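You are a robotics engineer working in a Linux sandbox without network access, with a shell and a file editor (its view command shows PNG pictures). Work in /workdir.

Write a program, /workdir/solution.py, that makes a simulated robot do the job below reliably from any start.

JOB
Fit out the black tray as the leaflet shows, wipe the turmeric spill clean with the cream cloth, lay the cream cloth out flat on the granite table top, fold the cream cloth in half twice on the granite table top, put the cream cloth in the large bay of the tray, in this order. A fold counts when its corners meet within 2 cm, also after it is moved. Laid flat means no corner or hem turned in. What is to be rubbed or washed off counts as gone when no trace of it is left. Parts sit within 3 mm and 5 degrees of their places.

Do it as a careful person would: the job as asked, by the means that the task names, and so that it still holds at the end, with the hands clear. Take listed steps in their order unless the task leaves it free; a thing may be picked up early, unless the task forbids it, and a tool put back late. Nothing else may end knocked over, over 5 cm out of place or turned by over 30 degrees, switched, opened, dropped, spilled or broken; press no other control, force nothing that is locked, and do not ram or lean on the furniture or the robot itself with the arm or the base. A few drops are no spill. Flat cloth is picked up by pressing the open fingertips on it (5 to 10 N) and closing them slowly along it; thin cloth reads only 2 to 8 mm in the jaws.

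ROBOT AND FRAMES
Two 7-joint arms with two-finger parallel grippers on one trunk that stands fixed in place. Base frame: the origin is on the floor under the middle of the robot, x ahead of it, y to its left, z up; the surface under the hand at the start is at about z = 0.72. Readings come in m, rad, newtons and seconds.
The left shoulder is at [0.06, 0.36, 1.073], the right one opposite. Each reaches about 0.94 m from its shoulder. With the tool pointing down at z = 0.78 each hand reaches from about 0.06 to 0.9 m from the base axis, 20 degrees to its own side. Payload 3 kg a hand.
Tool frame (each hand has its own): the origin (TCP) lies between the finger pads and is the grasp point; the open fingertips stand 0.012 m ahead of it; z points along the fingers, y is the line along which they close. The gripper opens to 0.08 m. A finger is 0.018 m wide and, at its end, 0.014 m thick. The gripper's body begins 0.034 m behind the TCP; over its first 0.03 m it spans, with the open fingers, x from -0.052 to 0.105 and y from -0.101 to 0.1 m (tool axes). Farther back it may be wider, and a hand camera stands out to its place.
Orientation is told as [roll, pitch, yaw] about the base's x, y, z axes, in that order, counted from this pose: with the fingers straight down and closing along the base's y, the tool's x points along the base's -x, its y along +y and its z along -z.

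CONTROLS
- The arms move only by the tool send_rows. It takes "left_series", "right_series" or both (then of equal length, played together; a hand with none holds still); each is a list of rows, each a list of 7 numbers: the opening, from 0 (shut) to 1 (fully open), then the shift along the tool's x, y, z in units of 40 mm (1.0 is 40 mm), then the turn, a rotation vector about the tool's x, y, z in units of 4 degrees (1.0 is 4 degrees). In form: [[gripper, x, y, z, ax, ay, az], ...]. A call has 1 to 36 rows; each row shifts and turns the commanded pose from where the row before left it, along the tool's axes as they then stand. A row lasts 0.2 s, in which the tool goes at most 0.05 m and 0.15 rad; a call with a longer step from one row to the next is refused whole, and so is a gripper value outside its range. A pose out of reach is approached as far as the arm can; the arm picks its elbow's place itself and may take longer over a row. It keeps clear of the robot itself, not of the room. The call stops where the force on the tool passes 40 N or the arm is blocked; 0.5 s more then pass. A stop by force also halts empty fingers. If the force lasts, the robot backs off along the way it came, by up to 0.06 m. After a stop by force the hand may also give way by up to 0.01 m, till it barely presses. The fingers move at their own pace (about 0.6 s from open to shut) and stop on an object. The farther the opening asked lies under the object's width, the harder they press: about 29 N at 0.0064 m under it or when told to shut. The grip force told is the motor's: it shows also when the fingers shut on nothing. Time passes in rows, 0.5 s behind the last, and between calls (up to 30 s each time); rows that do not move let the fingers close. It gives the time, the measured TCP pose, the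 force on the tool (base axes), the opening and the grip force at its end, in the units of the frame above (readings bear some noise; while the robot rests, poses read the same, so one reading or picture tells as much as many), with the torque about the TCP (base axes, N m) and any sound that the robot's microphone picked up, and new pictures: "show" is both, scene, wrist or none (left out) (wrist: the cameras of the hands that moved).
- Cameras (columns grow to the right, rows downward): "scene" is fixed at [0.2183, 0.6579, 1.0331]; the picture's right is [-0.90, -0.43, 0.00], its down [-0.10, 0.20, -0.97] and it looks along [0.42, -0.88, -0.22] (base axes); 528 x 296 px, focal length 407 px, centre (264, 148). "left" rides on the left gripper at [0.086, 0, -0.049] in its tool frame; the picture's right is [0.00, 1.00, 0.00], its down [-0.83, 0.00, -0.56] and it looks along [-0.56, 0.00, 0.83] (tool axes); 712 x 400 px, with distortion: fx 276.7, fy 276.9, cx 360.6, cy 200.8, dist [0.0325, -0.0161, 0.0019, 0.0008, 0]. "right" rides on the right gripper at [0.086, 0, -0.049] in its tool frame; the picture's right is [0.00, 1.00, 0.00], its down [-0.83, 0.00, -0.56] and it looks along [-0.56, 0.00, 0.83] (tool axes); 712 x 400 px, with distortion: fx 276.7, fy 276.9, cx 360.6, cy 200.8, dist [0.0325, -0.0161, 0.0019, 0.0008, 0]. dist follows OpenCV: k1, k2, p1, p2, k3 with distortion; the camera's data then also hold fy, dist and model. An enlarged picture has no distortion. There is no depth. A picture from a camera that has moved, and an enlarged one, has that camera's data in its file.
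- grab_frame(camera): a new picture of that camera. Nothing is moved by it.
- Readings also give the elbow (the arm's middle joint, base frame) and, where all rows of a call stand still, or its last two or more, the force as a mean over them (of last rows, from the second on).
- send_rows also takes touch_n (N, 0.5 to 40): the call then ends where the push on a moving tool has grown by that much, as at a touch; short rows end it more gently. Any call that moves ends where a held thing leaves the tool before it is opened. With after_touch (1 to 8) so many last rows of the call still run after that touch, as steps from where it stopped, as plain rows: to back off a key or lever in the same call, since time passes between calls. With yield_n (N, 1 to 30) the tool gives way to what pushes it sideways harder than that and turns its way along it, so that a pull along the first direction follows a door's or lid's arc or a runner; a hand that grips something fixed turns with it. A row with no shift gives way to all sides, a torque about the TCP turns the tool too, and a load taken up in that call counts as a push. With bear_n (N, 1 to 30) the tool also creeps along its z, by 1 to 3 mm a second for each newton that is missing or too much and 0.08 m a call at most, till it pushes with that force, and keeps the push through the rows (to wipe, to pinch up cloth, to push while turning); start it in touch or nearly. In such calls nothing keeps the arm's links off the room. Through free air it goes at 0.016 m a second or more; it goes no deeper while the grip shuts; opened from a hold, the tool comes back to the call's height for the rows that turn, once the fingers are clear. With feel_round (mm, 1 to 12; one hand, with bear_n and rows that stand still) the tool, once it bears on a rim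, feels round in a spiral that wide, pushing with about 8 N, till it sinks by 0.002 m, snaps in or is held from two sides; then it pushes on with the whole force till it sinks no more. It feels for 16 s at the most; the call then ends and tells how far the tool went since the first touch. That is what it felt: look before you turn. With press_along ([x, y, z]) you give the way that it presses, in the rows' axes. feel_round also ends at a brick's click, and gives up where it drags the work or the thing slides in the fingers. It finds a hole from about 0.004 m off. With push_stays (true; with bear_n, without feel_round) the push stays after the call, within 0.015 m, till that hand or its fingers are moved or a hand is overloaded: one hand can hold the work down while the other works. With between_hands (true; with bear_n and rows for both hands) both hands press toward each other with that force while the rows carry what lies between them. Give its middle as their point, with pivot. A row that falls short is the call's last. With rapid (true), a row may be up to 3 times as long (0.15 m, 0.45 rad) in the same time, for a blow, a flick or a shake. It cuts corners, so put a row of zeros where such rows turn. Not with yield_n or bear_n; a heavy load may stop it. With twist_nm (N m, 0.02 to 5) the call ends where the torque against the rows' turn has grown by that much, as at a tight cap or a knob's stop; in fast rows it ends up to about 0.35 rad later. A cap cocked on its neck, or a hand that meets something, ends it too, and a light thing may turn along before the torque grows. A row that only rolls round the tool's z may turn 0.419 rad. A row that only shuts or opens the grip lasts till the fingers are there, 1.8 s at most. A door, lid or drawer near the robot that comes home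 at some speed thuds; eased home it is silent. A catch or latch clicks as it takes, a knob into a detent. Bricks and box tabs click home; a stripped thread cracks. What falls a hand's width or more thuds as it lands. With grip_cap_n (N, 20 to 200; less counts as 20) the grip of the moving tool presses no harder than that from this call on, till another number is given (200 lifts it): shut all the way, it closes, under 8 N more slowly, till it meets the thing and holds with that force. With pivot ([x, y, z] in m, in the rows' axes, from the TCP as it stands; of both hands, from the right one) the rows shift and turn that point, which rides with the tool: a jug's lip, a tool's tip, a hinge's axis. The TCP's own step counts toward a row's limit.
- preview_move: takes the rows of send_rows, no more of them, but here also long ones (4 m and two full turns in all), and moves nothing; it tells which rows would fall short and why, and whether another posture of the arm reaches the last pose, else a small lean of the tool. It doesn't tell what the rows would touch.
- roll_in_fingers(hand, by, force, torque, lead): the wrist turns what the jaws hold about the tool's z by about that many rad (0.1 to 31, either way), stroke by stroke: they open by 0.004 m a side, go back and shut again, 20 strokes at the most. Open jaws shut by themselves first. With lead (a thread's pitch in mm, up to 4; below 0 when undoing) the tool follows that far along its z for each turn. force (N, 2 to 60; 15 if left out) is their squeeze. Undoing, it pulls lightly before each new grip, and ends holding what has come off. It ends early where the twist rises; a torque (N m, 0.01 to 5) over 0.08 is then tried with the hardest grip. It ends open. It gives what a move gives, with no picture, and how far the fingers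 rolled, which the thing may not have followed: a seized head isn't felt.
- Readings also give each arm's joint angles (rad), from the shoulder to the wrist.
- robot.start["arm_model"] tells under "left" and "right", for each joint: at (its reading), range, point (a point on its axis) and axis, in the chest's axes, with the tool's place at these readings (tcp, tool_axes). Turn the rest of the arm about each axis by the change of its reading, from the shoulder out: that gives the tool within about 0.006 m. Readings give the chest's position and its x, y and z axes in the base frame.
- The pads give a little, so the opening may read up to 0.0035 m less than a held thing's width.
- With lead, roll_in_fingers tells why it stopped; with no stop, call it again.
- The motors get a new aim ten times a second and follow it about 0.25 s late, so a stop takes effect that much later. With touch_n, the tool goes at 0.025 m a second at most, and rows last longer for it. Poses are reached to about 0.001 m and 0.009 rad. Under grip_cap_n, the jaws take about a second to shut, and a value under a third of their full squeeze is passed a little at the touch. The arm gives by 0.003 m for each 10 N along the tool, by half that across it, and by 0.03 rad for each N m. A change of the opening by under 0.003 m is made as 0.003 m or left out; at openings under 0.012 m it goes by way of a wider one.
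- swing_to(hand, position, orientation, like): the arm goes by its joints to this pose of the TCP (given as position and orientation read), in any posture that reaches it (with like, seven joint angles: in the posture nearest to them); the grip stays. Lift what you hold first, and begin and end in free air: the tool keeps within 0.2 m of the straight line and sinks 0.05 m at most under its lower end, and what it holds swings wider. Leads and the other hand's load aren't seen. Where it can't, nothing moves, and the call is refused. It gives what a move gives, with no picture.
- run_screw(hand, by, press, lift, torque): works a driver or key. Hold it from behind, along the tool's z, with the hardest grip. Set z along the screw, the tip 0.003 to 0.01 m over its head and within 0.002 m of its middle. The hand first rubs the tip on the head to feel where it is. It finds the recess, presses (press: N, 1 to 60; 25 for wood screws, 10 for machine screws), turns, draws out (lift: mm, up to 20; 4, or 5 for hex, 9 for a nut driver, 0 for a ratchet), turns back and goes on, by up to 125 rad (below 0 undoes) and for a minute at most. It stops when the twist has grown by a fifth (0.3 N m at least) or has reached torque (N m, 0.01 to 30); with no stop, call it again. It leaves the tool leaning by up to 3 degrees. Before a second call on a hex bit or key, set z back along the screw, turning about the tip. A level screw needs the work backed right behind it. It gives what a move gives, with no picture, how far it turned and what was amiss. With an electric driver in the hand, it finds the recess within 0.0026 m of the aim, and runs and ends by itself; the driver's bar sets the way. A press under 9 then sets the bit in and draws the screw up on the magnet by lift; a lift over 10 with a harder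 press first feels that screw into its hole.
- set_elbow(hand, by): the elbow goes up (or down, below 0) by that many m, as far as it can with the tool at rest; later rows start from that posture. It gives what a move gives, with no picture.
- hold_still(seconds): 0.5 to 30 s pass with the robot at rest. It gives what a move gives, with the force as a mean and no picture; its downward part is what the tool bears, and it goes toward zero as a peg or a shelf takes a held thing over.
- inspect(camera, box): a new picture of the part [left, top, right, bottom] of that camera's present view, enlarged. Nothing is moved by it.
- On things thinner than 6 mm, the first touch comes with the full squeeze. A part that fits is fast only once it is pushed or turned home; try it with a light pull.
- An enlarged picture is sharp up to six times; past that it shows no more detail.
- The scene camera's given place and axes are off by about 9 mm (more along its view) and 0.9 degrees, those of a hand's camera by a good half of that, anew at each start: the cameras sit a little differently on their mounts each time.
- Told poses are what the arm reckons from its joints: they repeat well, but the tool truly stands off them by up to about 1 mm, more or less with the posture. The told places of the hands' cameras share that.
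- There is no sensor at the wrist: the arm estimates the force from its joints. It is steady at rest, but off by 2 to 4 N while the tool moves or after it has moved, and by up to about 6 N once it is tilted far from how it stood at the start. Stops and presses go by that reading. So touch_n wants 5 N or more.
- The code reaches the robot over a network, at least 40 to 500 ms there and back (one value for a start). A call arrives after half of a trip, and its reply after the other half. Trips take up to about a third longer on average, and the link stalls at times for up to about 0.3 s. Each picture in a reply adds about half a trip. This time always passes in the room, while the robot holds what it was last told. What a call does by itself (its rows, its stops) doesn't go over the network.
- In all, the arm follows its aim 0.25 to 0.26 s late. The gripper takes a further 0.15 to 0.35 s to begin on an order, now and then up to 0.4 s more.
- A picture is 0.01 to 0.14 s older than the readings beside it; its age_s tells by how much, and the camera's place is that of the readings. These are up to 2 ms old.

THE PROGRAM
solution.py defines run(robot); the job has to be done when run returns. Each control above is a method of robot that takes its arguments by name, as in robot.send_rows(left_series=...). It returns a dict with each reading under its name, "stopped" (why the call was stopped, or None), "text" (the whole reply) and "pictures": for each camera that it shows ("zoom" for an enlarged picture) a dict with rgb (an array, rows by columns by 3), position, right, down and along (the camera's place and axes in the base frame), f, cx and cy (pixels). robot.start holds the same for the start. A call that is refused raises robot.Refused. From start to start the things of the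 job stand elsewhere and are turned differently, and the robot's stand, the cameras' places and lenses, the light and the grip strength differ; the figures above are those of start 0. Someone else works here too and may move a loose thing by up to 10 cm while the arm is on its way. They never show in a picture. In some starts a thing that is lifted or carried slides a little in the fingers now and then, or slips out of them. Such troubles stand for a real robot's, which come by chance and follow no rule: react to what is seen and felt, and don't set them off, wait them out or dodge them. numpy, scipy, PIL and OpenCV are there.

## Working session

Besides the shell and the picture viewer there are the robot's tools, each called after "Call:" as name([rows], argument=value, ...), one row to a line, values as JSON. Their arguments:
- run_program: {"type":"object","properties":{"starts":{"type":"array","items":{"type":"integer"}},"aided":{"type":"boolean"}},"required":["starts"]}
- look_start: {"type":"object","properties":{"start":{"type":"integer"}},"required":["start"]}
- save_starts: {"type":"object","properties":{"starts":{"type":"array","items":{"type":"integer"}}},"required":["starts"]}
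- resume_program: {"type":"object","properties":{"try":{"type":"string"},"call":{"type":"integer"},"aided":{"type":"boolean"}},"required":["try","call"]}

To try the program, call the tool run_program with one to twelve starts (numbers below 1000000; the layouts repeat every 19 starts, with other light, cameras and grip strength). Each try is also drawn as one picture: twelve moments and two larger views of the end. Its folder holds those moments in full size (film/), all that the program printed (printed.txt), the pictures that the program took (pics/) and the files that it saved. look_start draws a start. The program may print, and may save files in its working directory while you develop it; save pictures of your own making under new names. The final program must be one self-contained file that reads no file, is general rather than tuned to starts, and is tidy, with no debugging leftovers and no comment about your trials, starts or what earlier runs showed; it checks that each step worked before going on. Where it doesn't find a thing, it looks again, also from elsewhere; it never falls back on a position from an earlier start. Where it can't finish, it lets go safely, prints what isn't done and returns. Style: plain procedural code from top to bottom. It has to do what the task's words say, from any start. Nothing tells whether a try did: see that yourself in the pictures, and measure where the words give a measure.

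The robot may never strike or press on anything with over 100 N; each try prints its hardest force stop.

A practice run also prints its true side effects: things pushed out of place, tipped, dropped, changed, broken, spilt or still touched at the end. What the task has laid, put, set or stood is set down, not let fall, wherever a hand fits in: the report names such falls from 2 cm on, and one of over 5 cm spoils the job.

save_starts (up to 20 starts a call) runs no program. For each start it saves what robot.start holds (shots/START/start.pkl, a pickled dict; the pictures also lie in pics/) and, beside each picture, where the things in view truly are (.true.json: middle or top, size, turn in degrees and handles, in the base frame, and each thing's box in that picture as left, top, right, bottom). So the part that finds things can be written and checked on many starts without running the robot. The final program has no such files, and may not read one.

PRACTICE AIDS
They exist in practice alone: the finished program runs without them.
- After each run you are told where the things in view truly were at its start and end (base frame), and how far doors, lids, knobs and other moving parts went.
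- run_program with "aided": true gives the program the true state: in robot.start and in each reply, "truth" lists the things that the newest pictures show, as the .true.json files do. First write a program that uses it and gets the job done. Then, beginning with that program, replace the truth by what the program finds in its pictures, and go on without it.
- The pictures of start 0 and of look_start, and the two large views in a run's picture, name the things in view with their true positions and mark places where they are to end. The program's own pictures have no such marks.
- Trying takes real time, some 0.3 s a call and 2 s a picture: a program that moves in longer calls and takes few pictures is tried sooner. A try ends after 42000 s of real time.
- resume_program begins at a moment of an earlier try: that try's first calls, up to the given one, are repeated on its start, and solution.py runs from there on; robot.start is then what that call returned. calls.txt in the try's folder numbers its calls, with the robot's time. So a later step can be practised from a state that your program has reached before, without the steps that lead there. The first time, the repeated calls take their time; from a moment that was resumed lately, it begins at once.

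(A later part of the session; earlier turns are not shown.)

```bash
cd /workdir && ls && wc -l src/*.py && cat src/10_base.py
```

```text
__pycache__
dev
pics
runs
shots
solution.py
src
src_068
src_old
start0
view
  374 src/10_base.py
  284 src/20_find.py
  350 src/30_parts.py
  210 src/40_see.py
  281 src/50_cloth.py
  209 src/60_fold.py
   39 src/90_run.py
 1747 total
"""Fit out the tray, wipe up the spill, then spread, fold and stow the cloth."""

import re

import cv2
import numpy as np
from scipy import ndimage
from scipy.optimize import least_squares
from scipy.spatial.transform import Rotation

HANDS = ("left", "right")
SIDE = {"left": 1.0, "right": -1.0}
OTHER = {"left": "right", "right": "left"}
TABLE = 0.72                # height of the table top
TIP = 0.012                 # fingertips ahead of the TCP
JAW = 0.08                  # full opening
TRAVEL = TABLE + 0.16       # TCP height that clears everything but the leaflet
HOVER = TABLE + 0.075       # TCP height that clears the cloth
UP = np.array([0.0, 0.0, 1.0])

state = {}                  # the robot, its last reading and what has been seen so far


# ---------------------------------------------------------------- geometry

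def unit(vector):
    vector = np.asarray(vector, float)
    return vector / max(np.linalg.norm(vector), 1e-9)


def heading(vector):
    return float(np.arctan2(vector[1], vector[0]))


def direction(angle):
    return np.array([np.cos(angle), np.sin(angle)])


def left_of(vector):
    return np.array([-vector[1], vector[0]])


def wrap(angle, period=2 * np.pi):
    return (angle + period / 2) % period - period / 2


def at(xy, z):
    return np.array([xy[0], xy[1], z], float)


def spin(yaw):
    return Rotation.from_euler("z", yaw).as_matrix()


def tool(yaw=0.0, lean=0.0):
    """Tool axes: fingers down, leant so that the camera rises, then turned by yaw."""
    return spin(yaw) @ Rotation.from_euler("y", lean).as_matrix() @ np.diag([-1.0, 1.0, -1.0])


def tipped(axes, way, angle):
    """Tool axes with the wrist tipped over toward a direction on the table."""
    return Rotation.from_rotvec(angle * at(left_of(way), 0)).as_matrix() @ axes


def tips_at(point, axes):
    """The pose that brings the middle of the fingertips to a point."""
    return point - TIP * axes[:, 2], axes


def tool_yaw(axes):
    return heading(axes[:, 1]) - np.pi / 2


def shoulder(hand):
    return np.array([0.06, 0.36 * SIDE[hand], 1.073])


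def wrist_twist(hand, position, yaw):
    """How far the last joint stands from the middle of its range."""
    return wrap(yaw - heading(at(position, 0) - shoulder(hand)) + SIDE[hand] * np.pi / 4)


def reachable(hand, position, axes):
    to_flange = position - 0.207 * axes[:, 2] - shoulder(hand)
    along = to_flange @ axes[:, 2]
    across = np.linalg.norm(to_flange - along * axes[:, 2])
    stretch = np.hypot(along, across - 0.088)
    return 0.2 < stretch < 0.705 and abs(wrist_twist(hand, position, tool_yaw(axes))) < 2.55


def easy_yaw(hand, position, yaw):
    """Of a yaw and its opposite, the one that is easier on the wrist."""
    return min((yaw, yaw + np.pi), key=lambda y: abs(wrist_twist(hand, position, y)))


# ---------------------------------------------------------------- motion

def pose(hand):
    reading = state["reading"]
    turn = Rotation.from_euler("xyz", reading[hand + "_orientation"]).as_matrix()
    return np.array(reading[hand + "_position"], float), turn @ tool()


def opening(hand):
    return state["reading"][hand + "_grip_width"]


def holds_cloth(hand):
    return 0.001 < opening(hand) < 0.016


def make_rows(hand, track):
    position, axes = pose(hand)
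    rows = []
    for point in track:
        if len(point) > 2:
            state["grip"][hand] = point[2]
        shift = axes.T @ (point[0] - position) / 0.04
        turn = np.degrees(Rotation.from_matrix(axes.T @ point[1]).as_rotvec()) / 4
        grip = float(np.clip(state["grip"][hand] / JAW, 0, 1))
        rows.append([grip] + shift.tolist() + turn.tolist())
        position, axes = point[:2]
    return rows


def play(tracks, **options):
    """Take each hand through its list of (position, axes[, opening]), one pose a row."""
    while all(tracks.values()):
        series = {hand + "_series": make_rows(hand, track[:36]) for hand, track in tracks.items()}
        reading = state["reading"] = state["robot"].send_rows(**series, **options)
        done = 36
        if slip := re.search(r"row (\d+).*held thing left", reading["stopped"] or ""):
            # A pleat that only settles in the jaws stops the call too; then the rest is played.
            state["reading"] = state["robot"].hold_still(seconds=0.5)
            if not all(holds_cloth(hand) for hand in tracks if state["grip"][hand] == 0):
                return False
            done = min(reversed(range(int(slip[1]))), key=lambda row: sum(
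                np.linalg.norm(track[row][0] - pose(hand)[0]) for hand, track in tracks.items()))
        elif reading["stopped"] or "out of reach" in reading["text"]:
            return False
        tracks = {hand: track[done:] for hand, track in tracks.items()}
    return True


def between(hand, start, goal, shares):
    """Poses on the straight way between two poses; the wrist turns within its range."""
    yaws = [tool_yaw(axes) for _, axes in (start, goal)]
    bearings = [heading(position - shoulder(hand)) for position, _ in (start, goal)]
    turn = (wrist_twist(hand, goal[0], yaws[1]) + bearings[1]
            - wrist_twist(hand, start[0], yaws[0]) - bearings[0])
    tilt = Rotation.from_matrix((spin(turn) @ start[1]).T @ goal[1]).as_rotvec()
    poses = [(start[0] + share * (goal[0] - start[0]),
              spin(share * turn) @ start[1] @ Rotation.from_rotvec(share * tilt).as_matrix())
             for share in shares]
    return poses, abs(turn) + np.linalg.norm(tilt)


def follow(paths, speed=0.2, settle=0, **options):
    """Take the hands together through equally many waypoints (position, axes)."""
    tracks = {hand: [pose(hand)] for hand in paths}
    for goals in zip(*paths.values()):
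        count = 1
        for hand, goal in zip(paths, goals):
            start = tracks[hand][-1]
            count = max(count, np.linalg.norm(goal[0] - start[0]) / (0.2 * speed),
                        between(hand, start, goal, [])[1] / 0.14)
        count = int(np.ceil(count))
        for hand, goal in zip(paths, goals):
            shares = np.arange(1, count + 1) / count
            tracks[hand] += between(hand, tracks[hand][-1], goal, shares)[0]
    return play({hand: track[1:] + track[-1:] * settle for hand, track in tracks.items()},
                **options)


def move(hand, position, axes=None, speed=0.2, **options):
    axes = pose(hand)[1] if axes is None else axes
    return follow({hand: [(np.asarray(position, float), axes)]}, speed, **options)


def rise(hand, height, speed=0.2):
    position = pose(hand)[0]
    if position[2] < height - 0.005:
        move(hand, at(position, height), speed=speed)


def set_jaws(hands, width, rows=3, **options):
    """Change the opening evenly over some rows, with the hands at rest."""
    tracks = {}
    for hand in hands:
        widths = np.linspace(opening(hand), width, rows + 1)[1:].tolist() + [width] * 2
        tracks[hand] = [(*pose(hand), w) for w in widths]
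    return play(tracks, **options)


# ---------------------------------------------------------------- cameras

def make_view(picture, mount, grey):
    """A picture with its corrected camera; colours are scaled so that the granite reads 1."""
    axes = np.array([picture["right"], picture["down"], picture["along"]], float).T
    matrix = np.array([[picture["f"], 0, picture["cx"]],
                       [0, picture.get("fy", picture["f"]), picture["cy"]], [0, 0, 1.0]])
    return {"rgb": (picture["rgb"] / grey).astype(np.float32),
            "position": np.array(picture["position"], float) + axes @ mount[:3],
            "axes": axes @ Rotation.from_rotvec(mount[3:6]).as_matrix(),
            "matrix": matrix, "dist": np.array(picture.get("dist", np.zeros(5)), float)}


def hand_view(hand, picture):
    view = make_view(picture, state["mount"][hand], state["grey"][hand])
    position, axes = pose(OTHER[hand])
    body = position + box_corners((-0.055, -0.105, -0.2), (0.11, 0.105, -0.03)) @ axes.T
    view["clear"] = ~(finger_shade(view, "left") | finger_shade(view, "right")
                      | silhouette(view, body))
    return view


def look(hand):
    return hand_view(hand, state["robot"].grab_frame(camera=hand)["pictures"][hand])


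def project(view, points):
    local = (np.asarray(points) - view["position"]) @ view["axes"]
    depth = np.maximum(local[..., 2], 1e-3)
    x, y = local[..., 0] / depth, local[..., 1] / depth
    square = np.minimum(x * x + y * y, 3.0)
    k1, k2, p1, p2 = view["dist"][:4]
    radial = 1 + k1 * square + k2 * square ** 2
    u, v = np.clip(x, -2, 2), np.clip(y, -2, 2)
    x = x * radial + 2 * p1 * u * v + p2 * (square + 2 * u * u)
    y = y * radial + p1 * (square + 2 * v * v) + 2 * p2 * u * v
    matrix = view["matrix"]
    return np.stack([x * matrix[0, 0] + matrix[0, 2], y * matrix[1, 1] + matrix[1, 2]], -1)


def cast(view, pixels, z):
    """Where the rays through some pixels meet the level z."""
    pixels = np.asarray(pixels, float).reshape(-1, 1, 2)
    flat = cv2.undistortPoints(pixels, view["matrix"], view["dist"]).reshape(-1, 2)
    rays = np.c_[flat, np.ones(len(flat))] @ view["axes"].T
    reach = (z - view["position"][2]) / np.minimum(rays[:, 2], -1e-3)
    return view["position"] + rays * reach[:, None]


def make_grid(centre, half, step):
    """A map of part of the table: rows run along x, columns along y."""
    half = np.ones(2) * half
    return {"origin": np.asarray(centre[:2], float) - half, "step": step,
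            "shape": tuple(np.round(2 * half / step).astype(int) + 1)}


def to_world(grid, cells):
    return grid["origin"] + np.asarray(cells, float) * grid["step"]


def to_cells(grid, points):
    return (np.asarray(points, float)[..., :2] - grid["origin"]) / grid["step"]


def grid_points(grid):
    return to_world(grid, np.moveaxis(np.indices(grid["shape"]), 0, -1))


def sample(view, points):
    """The colours at an array of world points, and which of these points are in sight."""
    pixels = project(view, points).astype(np.float32)
    clear = view.get("clear", np.ones(view["rgb"].shape[:2], bool)).astype(np.float32)
    seen = cv2.remap(clear, pixels, None, cv2.INTER_LINEAR) > 0.99
    return cv2.remap(view["rgb"], pixels, None, cv2.INTER_LINEAR), seen


def top_view(view, grid, z=TABLE):
    return sample(view, np.dstack([grid_points(grid), np.full(grid["shape"], z)]))


def box_corners(low, high):
    return np.array([[x, y, z] for x in (low[0], high[0]) for y in (low[1], high[1])
                     for z in (low[2], high[2])])


def silhouette(view, corners):
    """The pixels covered by the convex body with these corners."""
    mask = np.zeros(view["rgb"].shape[:2], np.uint8)
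    edges = np.linspace(corners[:, None], corners[None], 12).reshape(-1, 3)
    ahead = edges[(edges - view["position"]) @ view["axes"][:, 2] > 0.02]
    if len(ahead):
        pixels = np.clip(project(view, ahead), -20000, 20000).astype(np.int32)
        cv2.fillConvexPoly(mask, cv2.convexHull(pixels), 1)
    return mask > 0


def finger_shade(view, hand):
    """The pixels that a hand's own fingers cover."""
    position, axes = pose(hand)
    inner = opening(hand) / 2
    finger = np.vstack([box_corners((-0.011, inner - 0.001, -0.012), (0.011, inner + 0.017, 0.013)),
                        box_corners((-0.012, inner, -0.032), (0.012, inner + 0.028, -0.022))])
    return np.logical_or(*[silhouette(view, position + (finger * [1, side, 1]) @ axes.T)
                           for side in (1, -1)])


def blobs(mask, least=1):
    """The connected patches of a mask with at least so many pixels, largest first."""
    labels, _ = ndimage.label(mask, np.ones((3, 3)))
    sizes = np.bincount(labels.ravel())[1:]
    return [labels == i + 1 for i in np.argsort(-sizes)[:12] if sizes[i] >= least]


def morph(mask, operation, radius):
    disc = cv2.getStructuringElement(cv2.MORPH_ELLIPSE, (2 * radius + 1, 2 * radius + 1))
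    return cv2.morphologyEx(mask.astype(np.uint8), operation, disc) > 0


def blur(image, sigma):
    return cv2.GaussianBlur(image.astype(np.float32), (0, 0), sigma)


def match_speckle(views, grid):
    """Pixel pairs that show the same speck of granite in two views."""
    maps = []
    for view in views:
        rgb, seen = top_view(view, grid)
        grey = rgb.mean(2) / np.median(rgb[seen])
        maps.append((blur(grey, 1) - blur(grey, 5), seen))
    half, slack = 18, 24
    reach = half + slack
    pairs = []
    for row in range(reach, grid["shape"][0] - reach, 24):
        for column in range(reach, grid["shape"][1] - reach, 24):
            patch = np.s_[row - half:row + half + 1, column - half:column + half + 1]
            around = np.s_[row - reach:row + reach + 1, column - reach:column + reach + 1]
            if not all(seen[patch].all() for _, seen in maps) or maps[0][0][patch].std() > 0.09:
                continue
            score = cv2.matchTemplate(maps[1][0][around], maps[0][0][patch], cv2.TM_CCOEFF_NORMED)
            i, j = np.unravel_index(score.argmax(), score.shape)
            if score[i, j] < 0.5 or min(i, j) == 0 or max(i, j) == 2 * slack:
                continue
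            fine = [0.5 * (a - c) / (a - 2 * b + c - 1e-9)
                    for a, b, c in (score[i - 1:i + 2, j], score[i, j - 1:j + 2])]
            cells = [(row, column), (row + i - slack + fine[0], column + j - slack + fine[1])]
            pairs.append([project(view, at(to_world(grid, cell), TABLE))
                          for view, cell in zip(views, cells)])
    return np.array(pairs).reshape(-1, 2, 2)


def fit_mount(pictures, centre):
    """The shift and turn of a camera on its mount, and the granite's colour in it."""
    grid = make_grid(centre, 0.3, 0.001)
    views = [make_view(picture, np.zeros(6), 1.0) for picture in pictures]
    matches = {(a, b): match_speckle((views[a], views[b]), grid)
               for b in range(len(views)) for a in range(b)}
    matches = {key: pairs for key, pairs in matches.items() if len(pairs)}
    if sum(len(pairs) for pairs in matches.values()) < 40:
        raise RuntimeError("the hand cameras show too little of the table to be calibrated")
    # Unknown are the mount, the table's height and the arm's own small error in each view.
    spread = np.array([0.005] * 3 + [0.007] * 3 + [0.001]
                      + ([0.0005] * 3 + [0.0015] * 3) * len(pictures))

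    def misfit(guess):
        trial = [make_view({**picture, "rgb": np.zeros(3)}, guess[:6] + error, 1.0)
                 for picture, error in zip(pictures, guess[7:].reshape(-1, 6))]
        z = TABLE + guess[6]
        gaps = [(cast(trial[a], pairs[:, 0], z) - cast(trial[b], pairs[:, 1], z))[:, :2].ravel()
                for (a, b), pairs in matches.items()]
        return np.r_[weights * np.concatenate(gaps) / 0.0007, guess / spread], np.concatenate(gaps)

    guess, weights = np.zeros(len(spread)), 0.05
    for tolerance in (0.004, 0.002, 0.001, 0.0005, 0.0005):
        guess = least_squares(lambda g: misfit(g)[0], guess, x_scale=spread, max_nfev=4).x
        weights = 1 / (1 + (misfit(guess)[1] / tolerance) ** 2)
    guess[:3] -= guess[6] * views[0]["axes"][2]
    rgb, seen = top_view(views[0], make_grid((0.55, 0.0), (0.15, 0.45), 0.003))
    colours = rgb[seen]
    level = colours.sum(1) / np.median(colours.sum(1))
    return guess[:6], np.median(colours[abs(level - 1) < 0.25], axis=0)
```

```bash
cd /workdir && cat src/60_fold.py && cat src/90_run.py
```

```text
# ---------------------------------------------------------------- folding

INWARD = np.array([0.0, -1.0])          # from the table's left edge toward the tray
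CLAMP_ROLL = -1.1
STRIP = np.array([0.137, 0.354])        # the cloth folded once, across and along the red band
STACK = np.array([0.137, 0.172])        # and folded twice


def has_size(cloth, size, slack):
    """Whether a folded cloth's sides are as long as they are when its corners meet."""
    corners = corners_of(cloth, folded_yaw(cloth))
    sides = np.linalg.norm(corners - np.roll(corners, -1, axis=0), axis=1)
    log("size", np.round(1000 * (sides - np.tile(size, 2))))
    return (abs(sides - np.tile(size, 2)) < np.tile(slack, 2)).all()


def fold_once(cloth):
    """Carry the far corners over onto the near ones and stroke them down."""
    far_left, left, right, far_right = corners_of(cloth, 0)
    if not pinch_corners(cloth, far_left, far_right, -0.017, 0.04):
        return False
    span = bar_now()[2] + 0.002
    rising, falling = ((0.1, 0.053, 0), (0.3, 0.09, -0.05), (0.62, 0.097, -0.12)), ((0.52, 0.071, -0.24), (1, 0.032, -0.3))
    for arc in (rising, falling):
        if arc is falling:
            left, right = spot_corner("left", left, (-1, 1)), spot_corner("right", right, (-1, -1))
            log("near", left, right)
        start, start_way, _ = bar_now()
        hem, way = (left + right) / 2, heading(left - right) - np.pi / 2
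        end = hem + 0.037 * direction(way)
        if not bar([(start + share * (end - start), TABLE + height,
                     start_way + share * (way - start_way), span, lean)
                    for share, height, lean in arc], speed=0.12, settle=1):
            lay_down()
            return False
    set_jaws(HANDS, JAW, rows=1)
    bar([(end - 0.01 * direction(way), HOVER, way, span, -0.15)], speed=0.1)
    peek("rel1")
    state["grip"].update(left=0.0, right=0.0)
    stroke = ([(0.08, HOVER)] + [(0.08, STROKE)] * 3
              + [(-0.012, STROKE), (-0.02, STROKE + 0.01), (-0.02, HOVER)])
    bar([(hem + inside * direction(way), z, way, span + 0.006, 0) for inside, z in stroke], speed=0.08)
    state["cloth"] = hem + STRIP[0] / 2 * direction(way)
    return True


def clamp_pose(spot, width):
    """The left hand at the table's edge, its upper finger just over the table top."""
    position, axes = tips_at(at(spot, CLOTH_TOP), tipped(tool(), INWARD, CLAMP_ROLL))
    return position - width * (axes[:, 1] / 2 + 0.55 * UP), axes, width


def clamp_spot(edge):
    """Where along the edge the left hand can come in from outside."""
    for x in np.arange(0.52, 0.38, -0.01):
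        position, axes, _ = clamp_pose((x, edge + 0.085), JAW)
        if reachable("left", position, axes):
            break
    return np.array([x, edge + 0.005])


def reach_edge(cloth, spot, width, other_hand):
    """Bring the open left jaws round the cloth where it sticks out over the table's edge."""
    position, axes, state["grip"]["left"] = clamp_pose(spot, width)
    outside = position - at(0.055 * INWARD, 0)
    return (travel({"left": (at(outside, TABLE + 0.1), axes), "right": other_hand})
            and cloth_in_place(cloth, "left") and move("left", outside, axes)
            and move("left", position, axes, speed=0.08, settle=1))


def clamp(spot, width):
    """Shut the left jaws on all layers of the cloth; the upper finger stays where it is."""
    play({"left": [clamp_pose(spot, width * max(0, 1 - row / 7)) for row in range(1, 11)]})
    log("WIDTH", opening("left"))
    return holds_cloth("left")


def leave_edge(spot, width):
    """Take the empty left hand back out from under the cloth and up."""
    if pose("left")[0][2] < HOVER:
        position, axes, state["grip"]["left"] = clamp_pose(spot - 0.055 * INWARD, width)
        follow({"left": [(position, axes), (at(position, TABLE + 0.1), axes)]}, speed=0.08)


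def withdraw(hand, width):
    """Open the jaws a little and draw them off the cloth backward."""
    set_jaws([hand], width, rows=2)
    position, axes = pose(hand)
    move(hand, position - 0.04 * axes[:, 2], speed=0.08)


def fold_again(spot):
    """Slide one end of the strip over the table's edge, take it there and lay it on the other."""
    inset, length = 0.063, None
    for _ in range(8):
        cloth = scan_cloth()
        if length is None and not has_size(cloth, STRIP, (0.022, 0.03)):
            return False
        _, outer, inner, _ = corners_of(cloth, folded_yaw(cloth))
        length = length or np.linalg.norm(outer - inner)
        goal = spot + (-inset, 0.017 - length)
        turn = wrap(np.pi / 2 - heading(outer - inner))
        log("strip", inner - goal, turn, length)
        if np.abs(inner - goal).max() > 0.005 or abs(turn) > 0.035:
            shift_cloth(cloth, inner, goal, turn)
            continue
        start = np.array([outer[0] + inset, spot[1]])
        if reach_edge(cloth, start, 0.06, (at(inner + (0.02, -0.15), TABLE + 0.2), tool(0, 0.4))):
            # The right camera watches how far the closing jaws draw the strip in.
            drawn = -spot_hem("right", inner)
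            if clamp(start, 0.06):
                drawn += spot_hem("right", inner)
                break
        leave_edge(start, 0.06)
    else:
        return False
    log("drawn", drawn)
    park("right")
    end = inner + (inset, 0.031 + 2 * drawn)
    arc = [tips_at(at(start + share * (end - start), TABLE + height), tipped(tool(), INWARD, roll))
           for share, height, roll in ((0.01, 0.022, -0.9), (0.06, 0.045, -0.5), (0.16, 0.062, 0),
                                       (0.32, 0.07, 0.45), (0.55, 0.07, 0.7), (0.85, 0.055, 0.7),
                                       (1, 0.031, 0.6))]
    follow({"left": arc}, speed=0.1)
    peek("arc")
    withdraw("left", 0.025)
    state["cloth"] = inner + STACK / 2
    return has_size(scan_cloth(), STACK, (0.028, 0.028))


# ---------------------------------------------------------------- stowing

GIVE_LEAN, TAKE_LEAN = -0.75, -0.35     # the hands lean apart as one gives the cloth to the other
GIVE_OFFSET, TAKE_OFFSET = 0.04, 0.014  # and hold the last crease so far from its middle


def lift_stack(spot):
    """Take the folded cloth by its last crease at the table's edge and let it hang."""
    for _ in range(8):
        cloth = scan_cloth()
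        yaw = folded_yaw(cloth)
        mark = cloth["centre"] + spin(yaw)[:2, :2] @ (-GIVE_OFFSET, STACK[1] / 2)
        goal, turn = spot + (0, 0.02), wrap(GIVE_LEAN - yaw)
        log("stack", mark - goal, turn)
        if np.abs((mark - goal) * (0.4, 1)).max() > 0.004 or abs(turn) > 0.08:
            shift_cloth(cloth, mark, goal, turn)
            continue
        start = np.array([mark[0], spot[1]])
        if reach_edge(cloth, start, 0.07, rest_pose("right")) and clamp(start, 0.07):
            break
        leave_edge(start, 0.07)
    else:
        return False
    turned = spin(GIVE_LEAN)
    return follow({"left": [tips_at(at(start, TABLE) + turned @ (0, -inward, height),
                                    turned @ tipped(tool(0, GIVE_LEAN), INWARD, roll))
                            for inward, height, roll in ((0.002, 0.025, -0.9), (0.02, 0.07, -0.3),
                                                         (0.075, 0.15, 0), (0.145, 0.21, 0))]},
                  speed=0.1)


def hand_over():
    """The right hand takes the hanging cloth beside the left one."""
    give = np.array([0.5, 0.0, TABLE + 0.22]), tool(-np.pi / 2, GIVE_LEAN)
    take = give[0] - (0, GIVE_OFFSET + TAKE_OFFSET, 0), tool(np.pi / 2, TAKE_LEAN)
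    state["grip"]["right"] = JAW
    state["cloth"] = give[0][:2]
    if not follow({"left": [give], "right": [(take[0] + (0, -0.06, 0.05), take[1])]}, 0.15, settle=4):
        return False
    swung = spot_red_edge("right", give[0] - (0, 0.095, 0))
    log("swung", swung)
    move("right", take[0] + (0.55 * swung, 0, 0), take[1], speed=0.08, settle=1)
    set_jaws(["right"], 0.0, rows=6)
    log("WIDTH", opening("right"))
    if not holds_cloth("right"):
        return False
    set_jaws(["left"], JAW, rows=2)
    move("left", give[0] + (0, 0.06, 0.05), speed=0.08)
    look("right")
    park("left")
    return holds_cloth("right")


def lay_in_bay():
    """Draw the hanging cloth in over the tray's side and lower it into the large bay."""
    tray = state["tray"]
    path = [tips_at(placed(tray, at(LARGE_BAY[:2] + (-TAKE_OFFSET, y), height)),
                    tray[1] @ tipped(tool(0, TAKE_LEAN), INWARD, roll))
            for y, height, roll in ((0.21, 0.205, 0), (0.14, 0.16, 0), (0.03, 0.085, 0.1),
                                    (-0.044, 0.045, 0.3), (-0.053, 0.035, 0.3))]
    follow({"right": path}, speed=0.1, settle=1)
    state["cloth"] = pose("right")[0][:2] + (0, 0.06)
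    withdraw("right", 0.028)


def stow(spot):
    """Bring the folded cloth into the large bay and see that it lies there, still folded."""
    state["grip"]["right"] = JAW
    locate_tray((0.0, 0.0, 0.24), 0.3)
    if not (lift_stack(spot) and hand_over()):
        lay_down()
        return False
    lay_in_bay()
    cloth = scan_cloth()
    outline = within(state["tray"], np.insert(cloth["outline"], 2, TABLE, axis=1)) - LARGE_BAY
    log("bay", outline.min(0), outline.max(0))
    return has_size(cloth, STACK, (0.025, 0.025)) and (abs(outline[:, :2]) < BAY_SIZE / 2 + 0.01).all()


def begin(robot):
    state.clear()
    state.update(robot=robot, reading=robot.start, grip={hand: JAW for hand in HANDS},
                 mount={}, grey={}, tray=None, parts={}, seated=set())


def cloth_job(first=0):
    if first <= 0:
        wipe_spill()
        dump_state("wiped")
    if first <= 1:
        state["spot"] = clamp_spot(find_table_edge())
    for _ in range(4):
        if first <= 2:
            cloth = lay_flat()
            dump_state("flat")
            if not fold_once(cloth):
                continue
            dump_state("fold1")
        if first <= 3:
            first = 0
            if not fold_again(state["spot"]):
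                continue
            dump_state("fold2")
        first = 0
        log("RESULT stow", stow(state["spot"]))
        break
    dump_state("stowed")
    travel({})


def run(robot):
    begin(robot)
    calibrate()
    fit_out_tray()
    dump_state("fitted")
    cloth_job()
```

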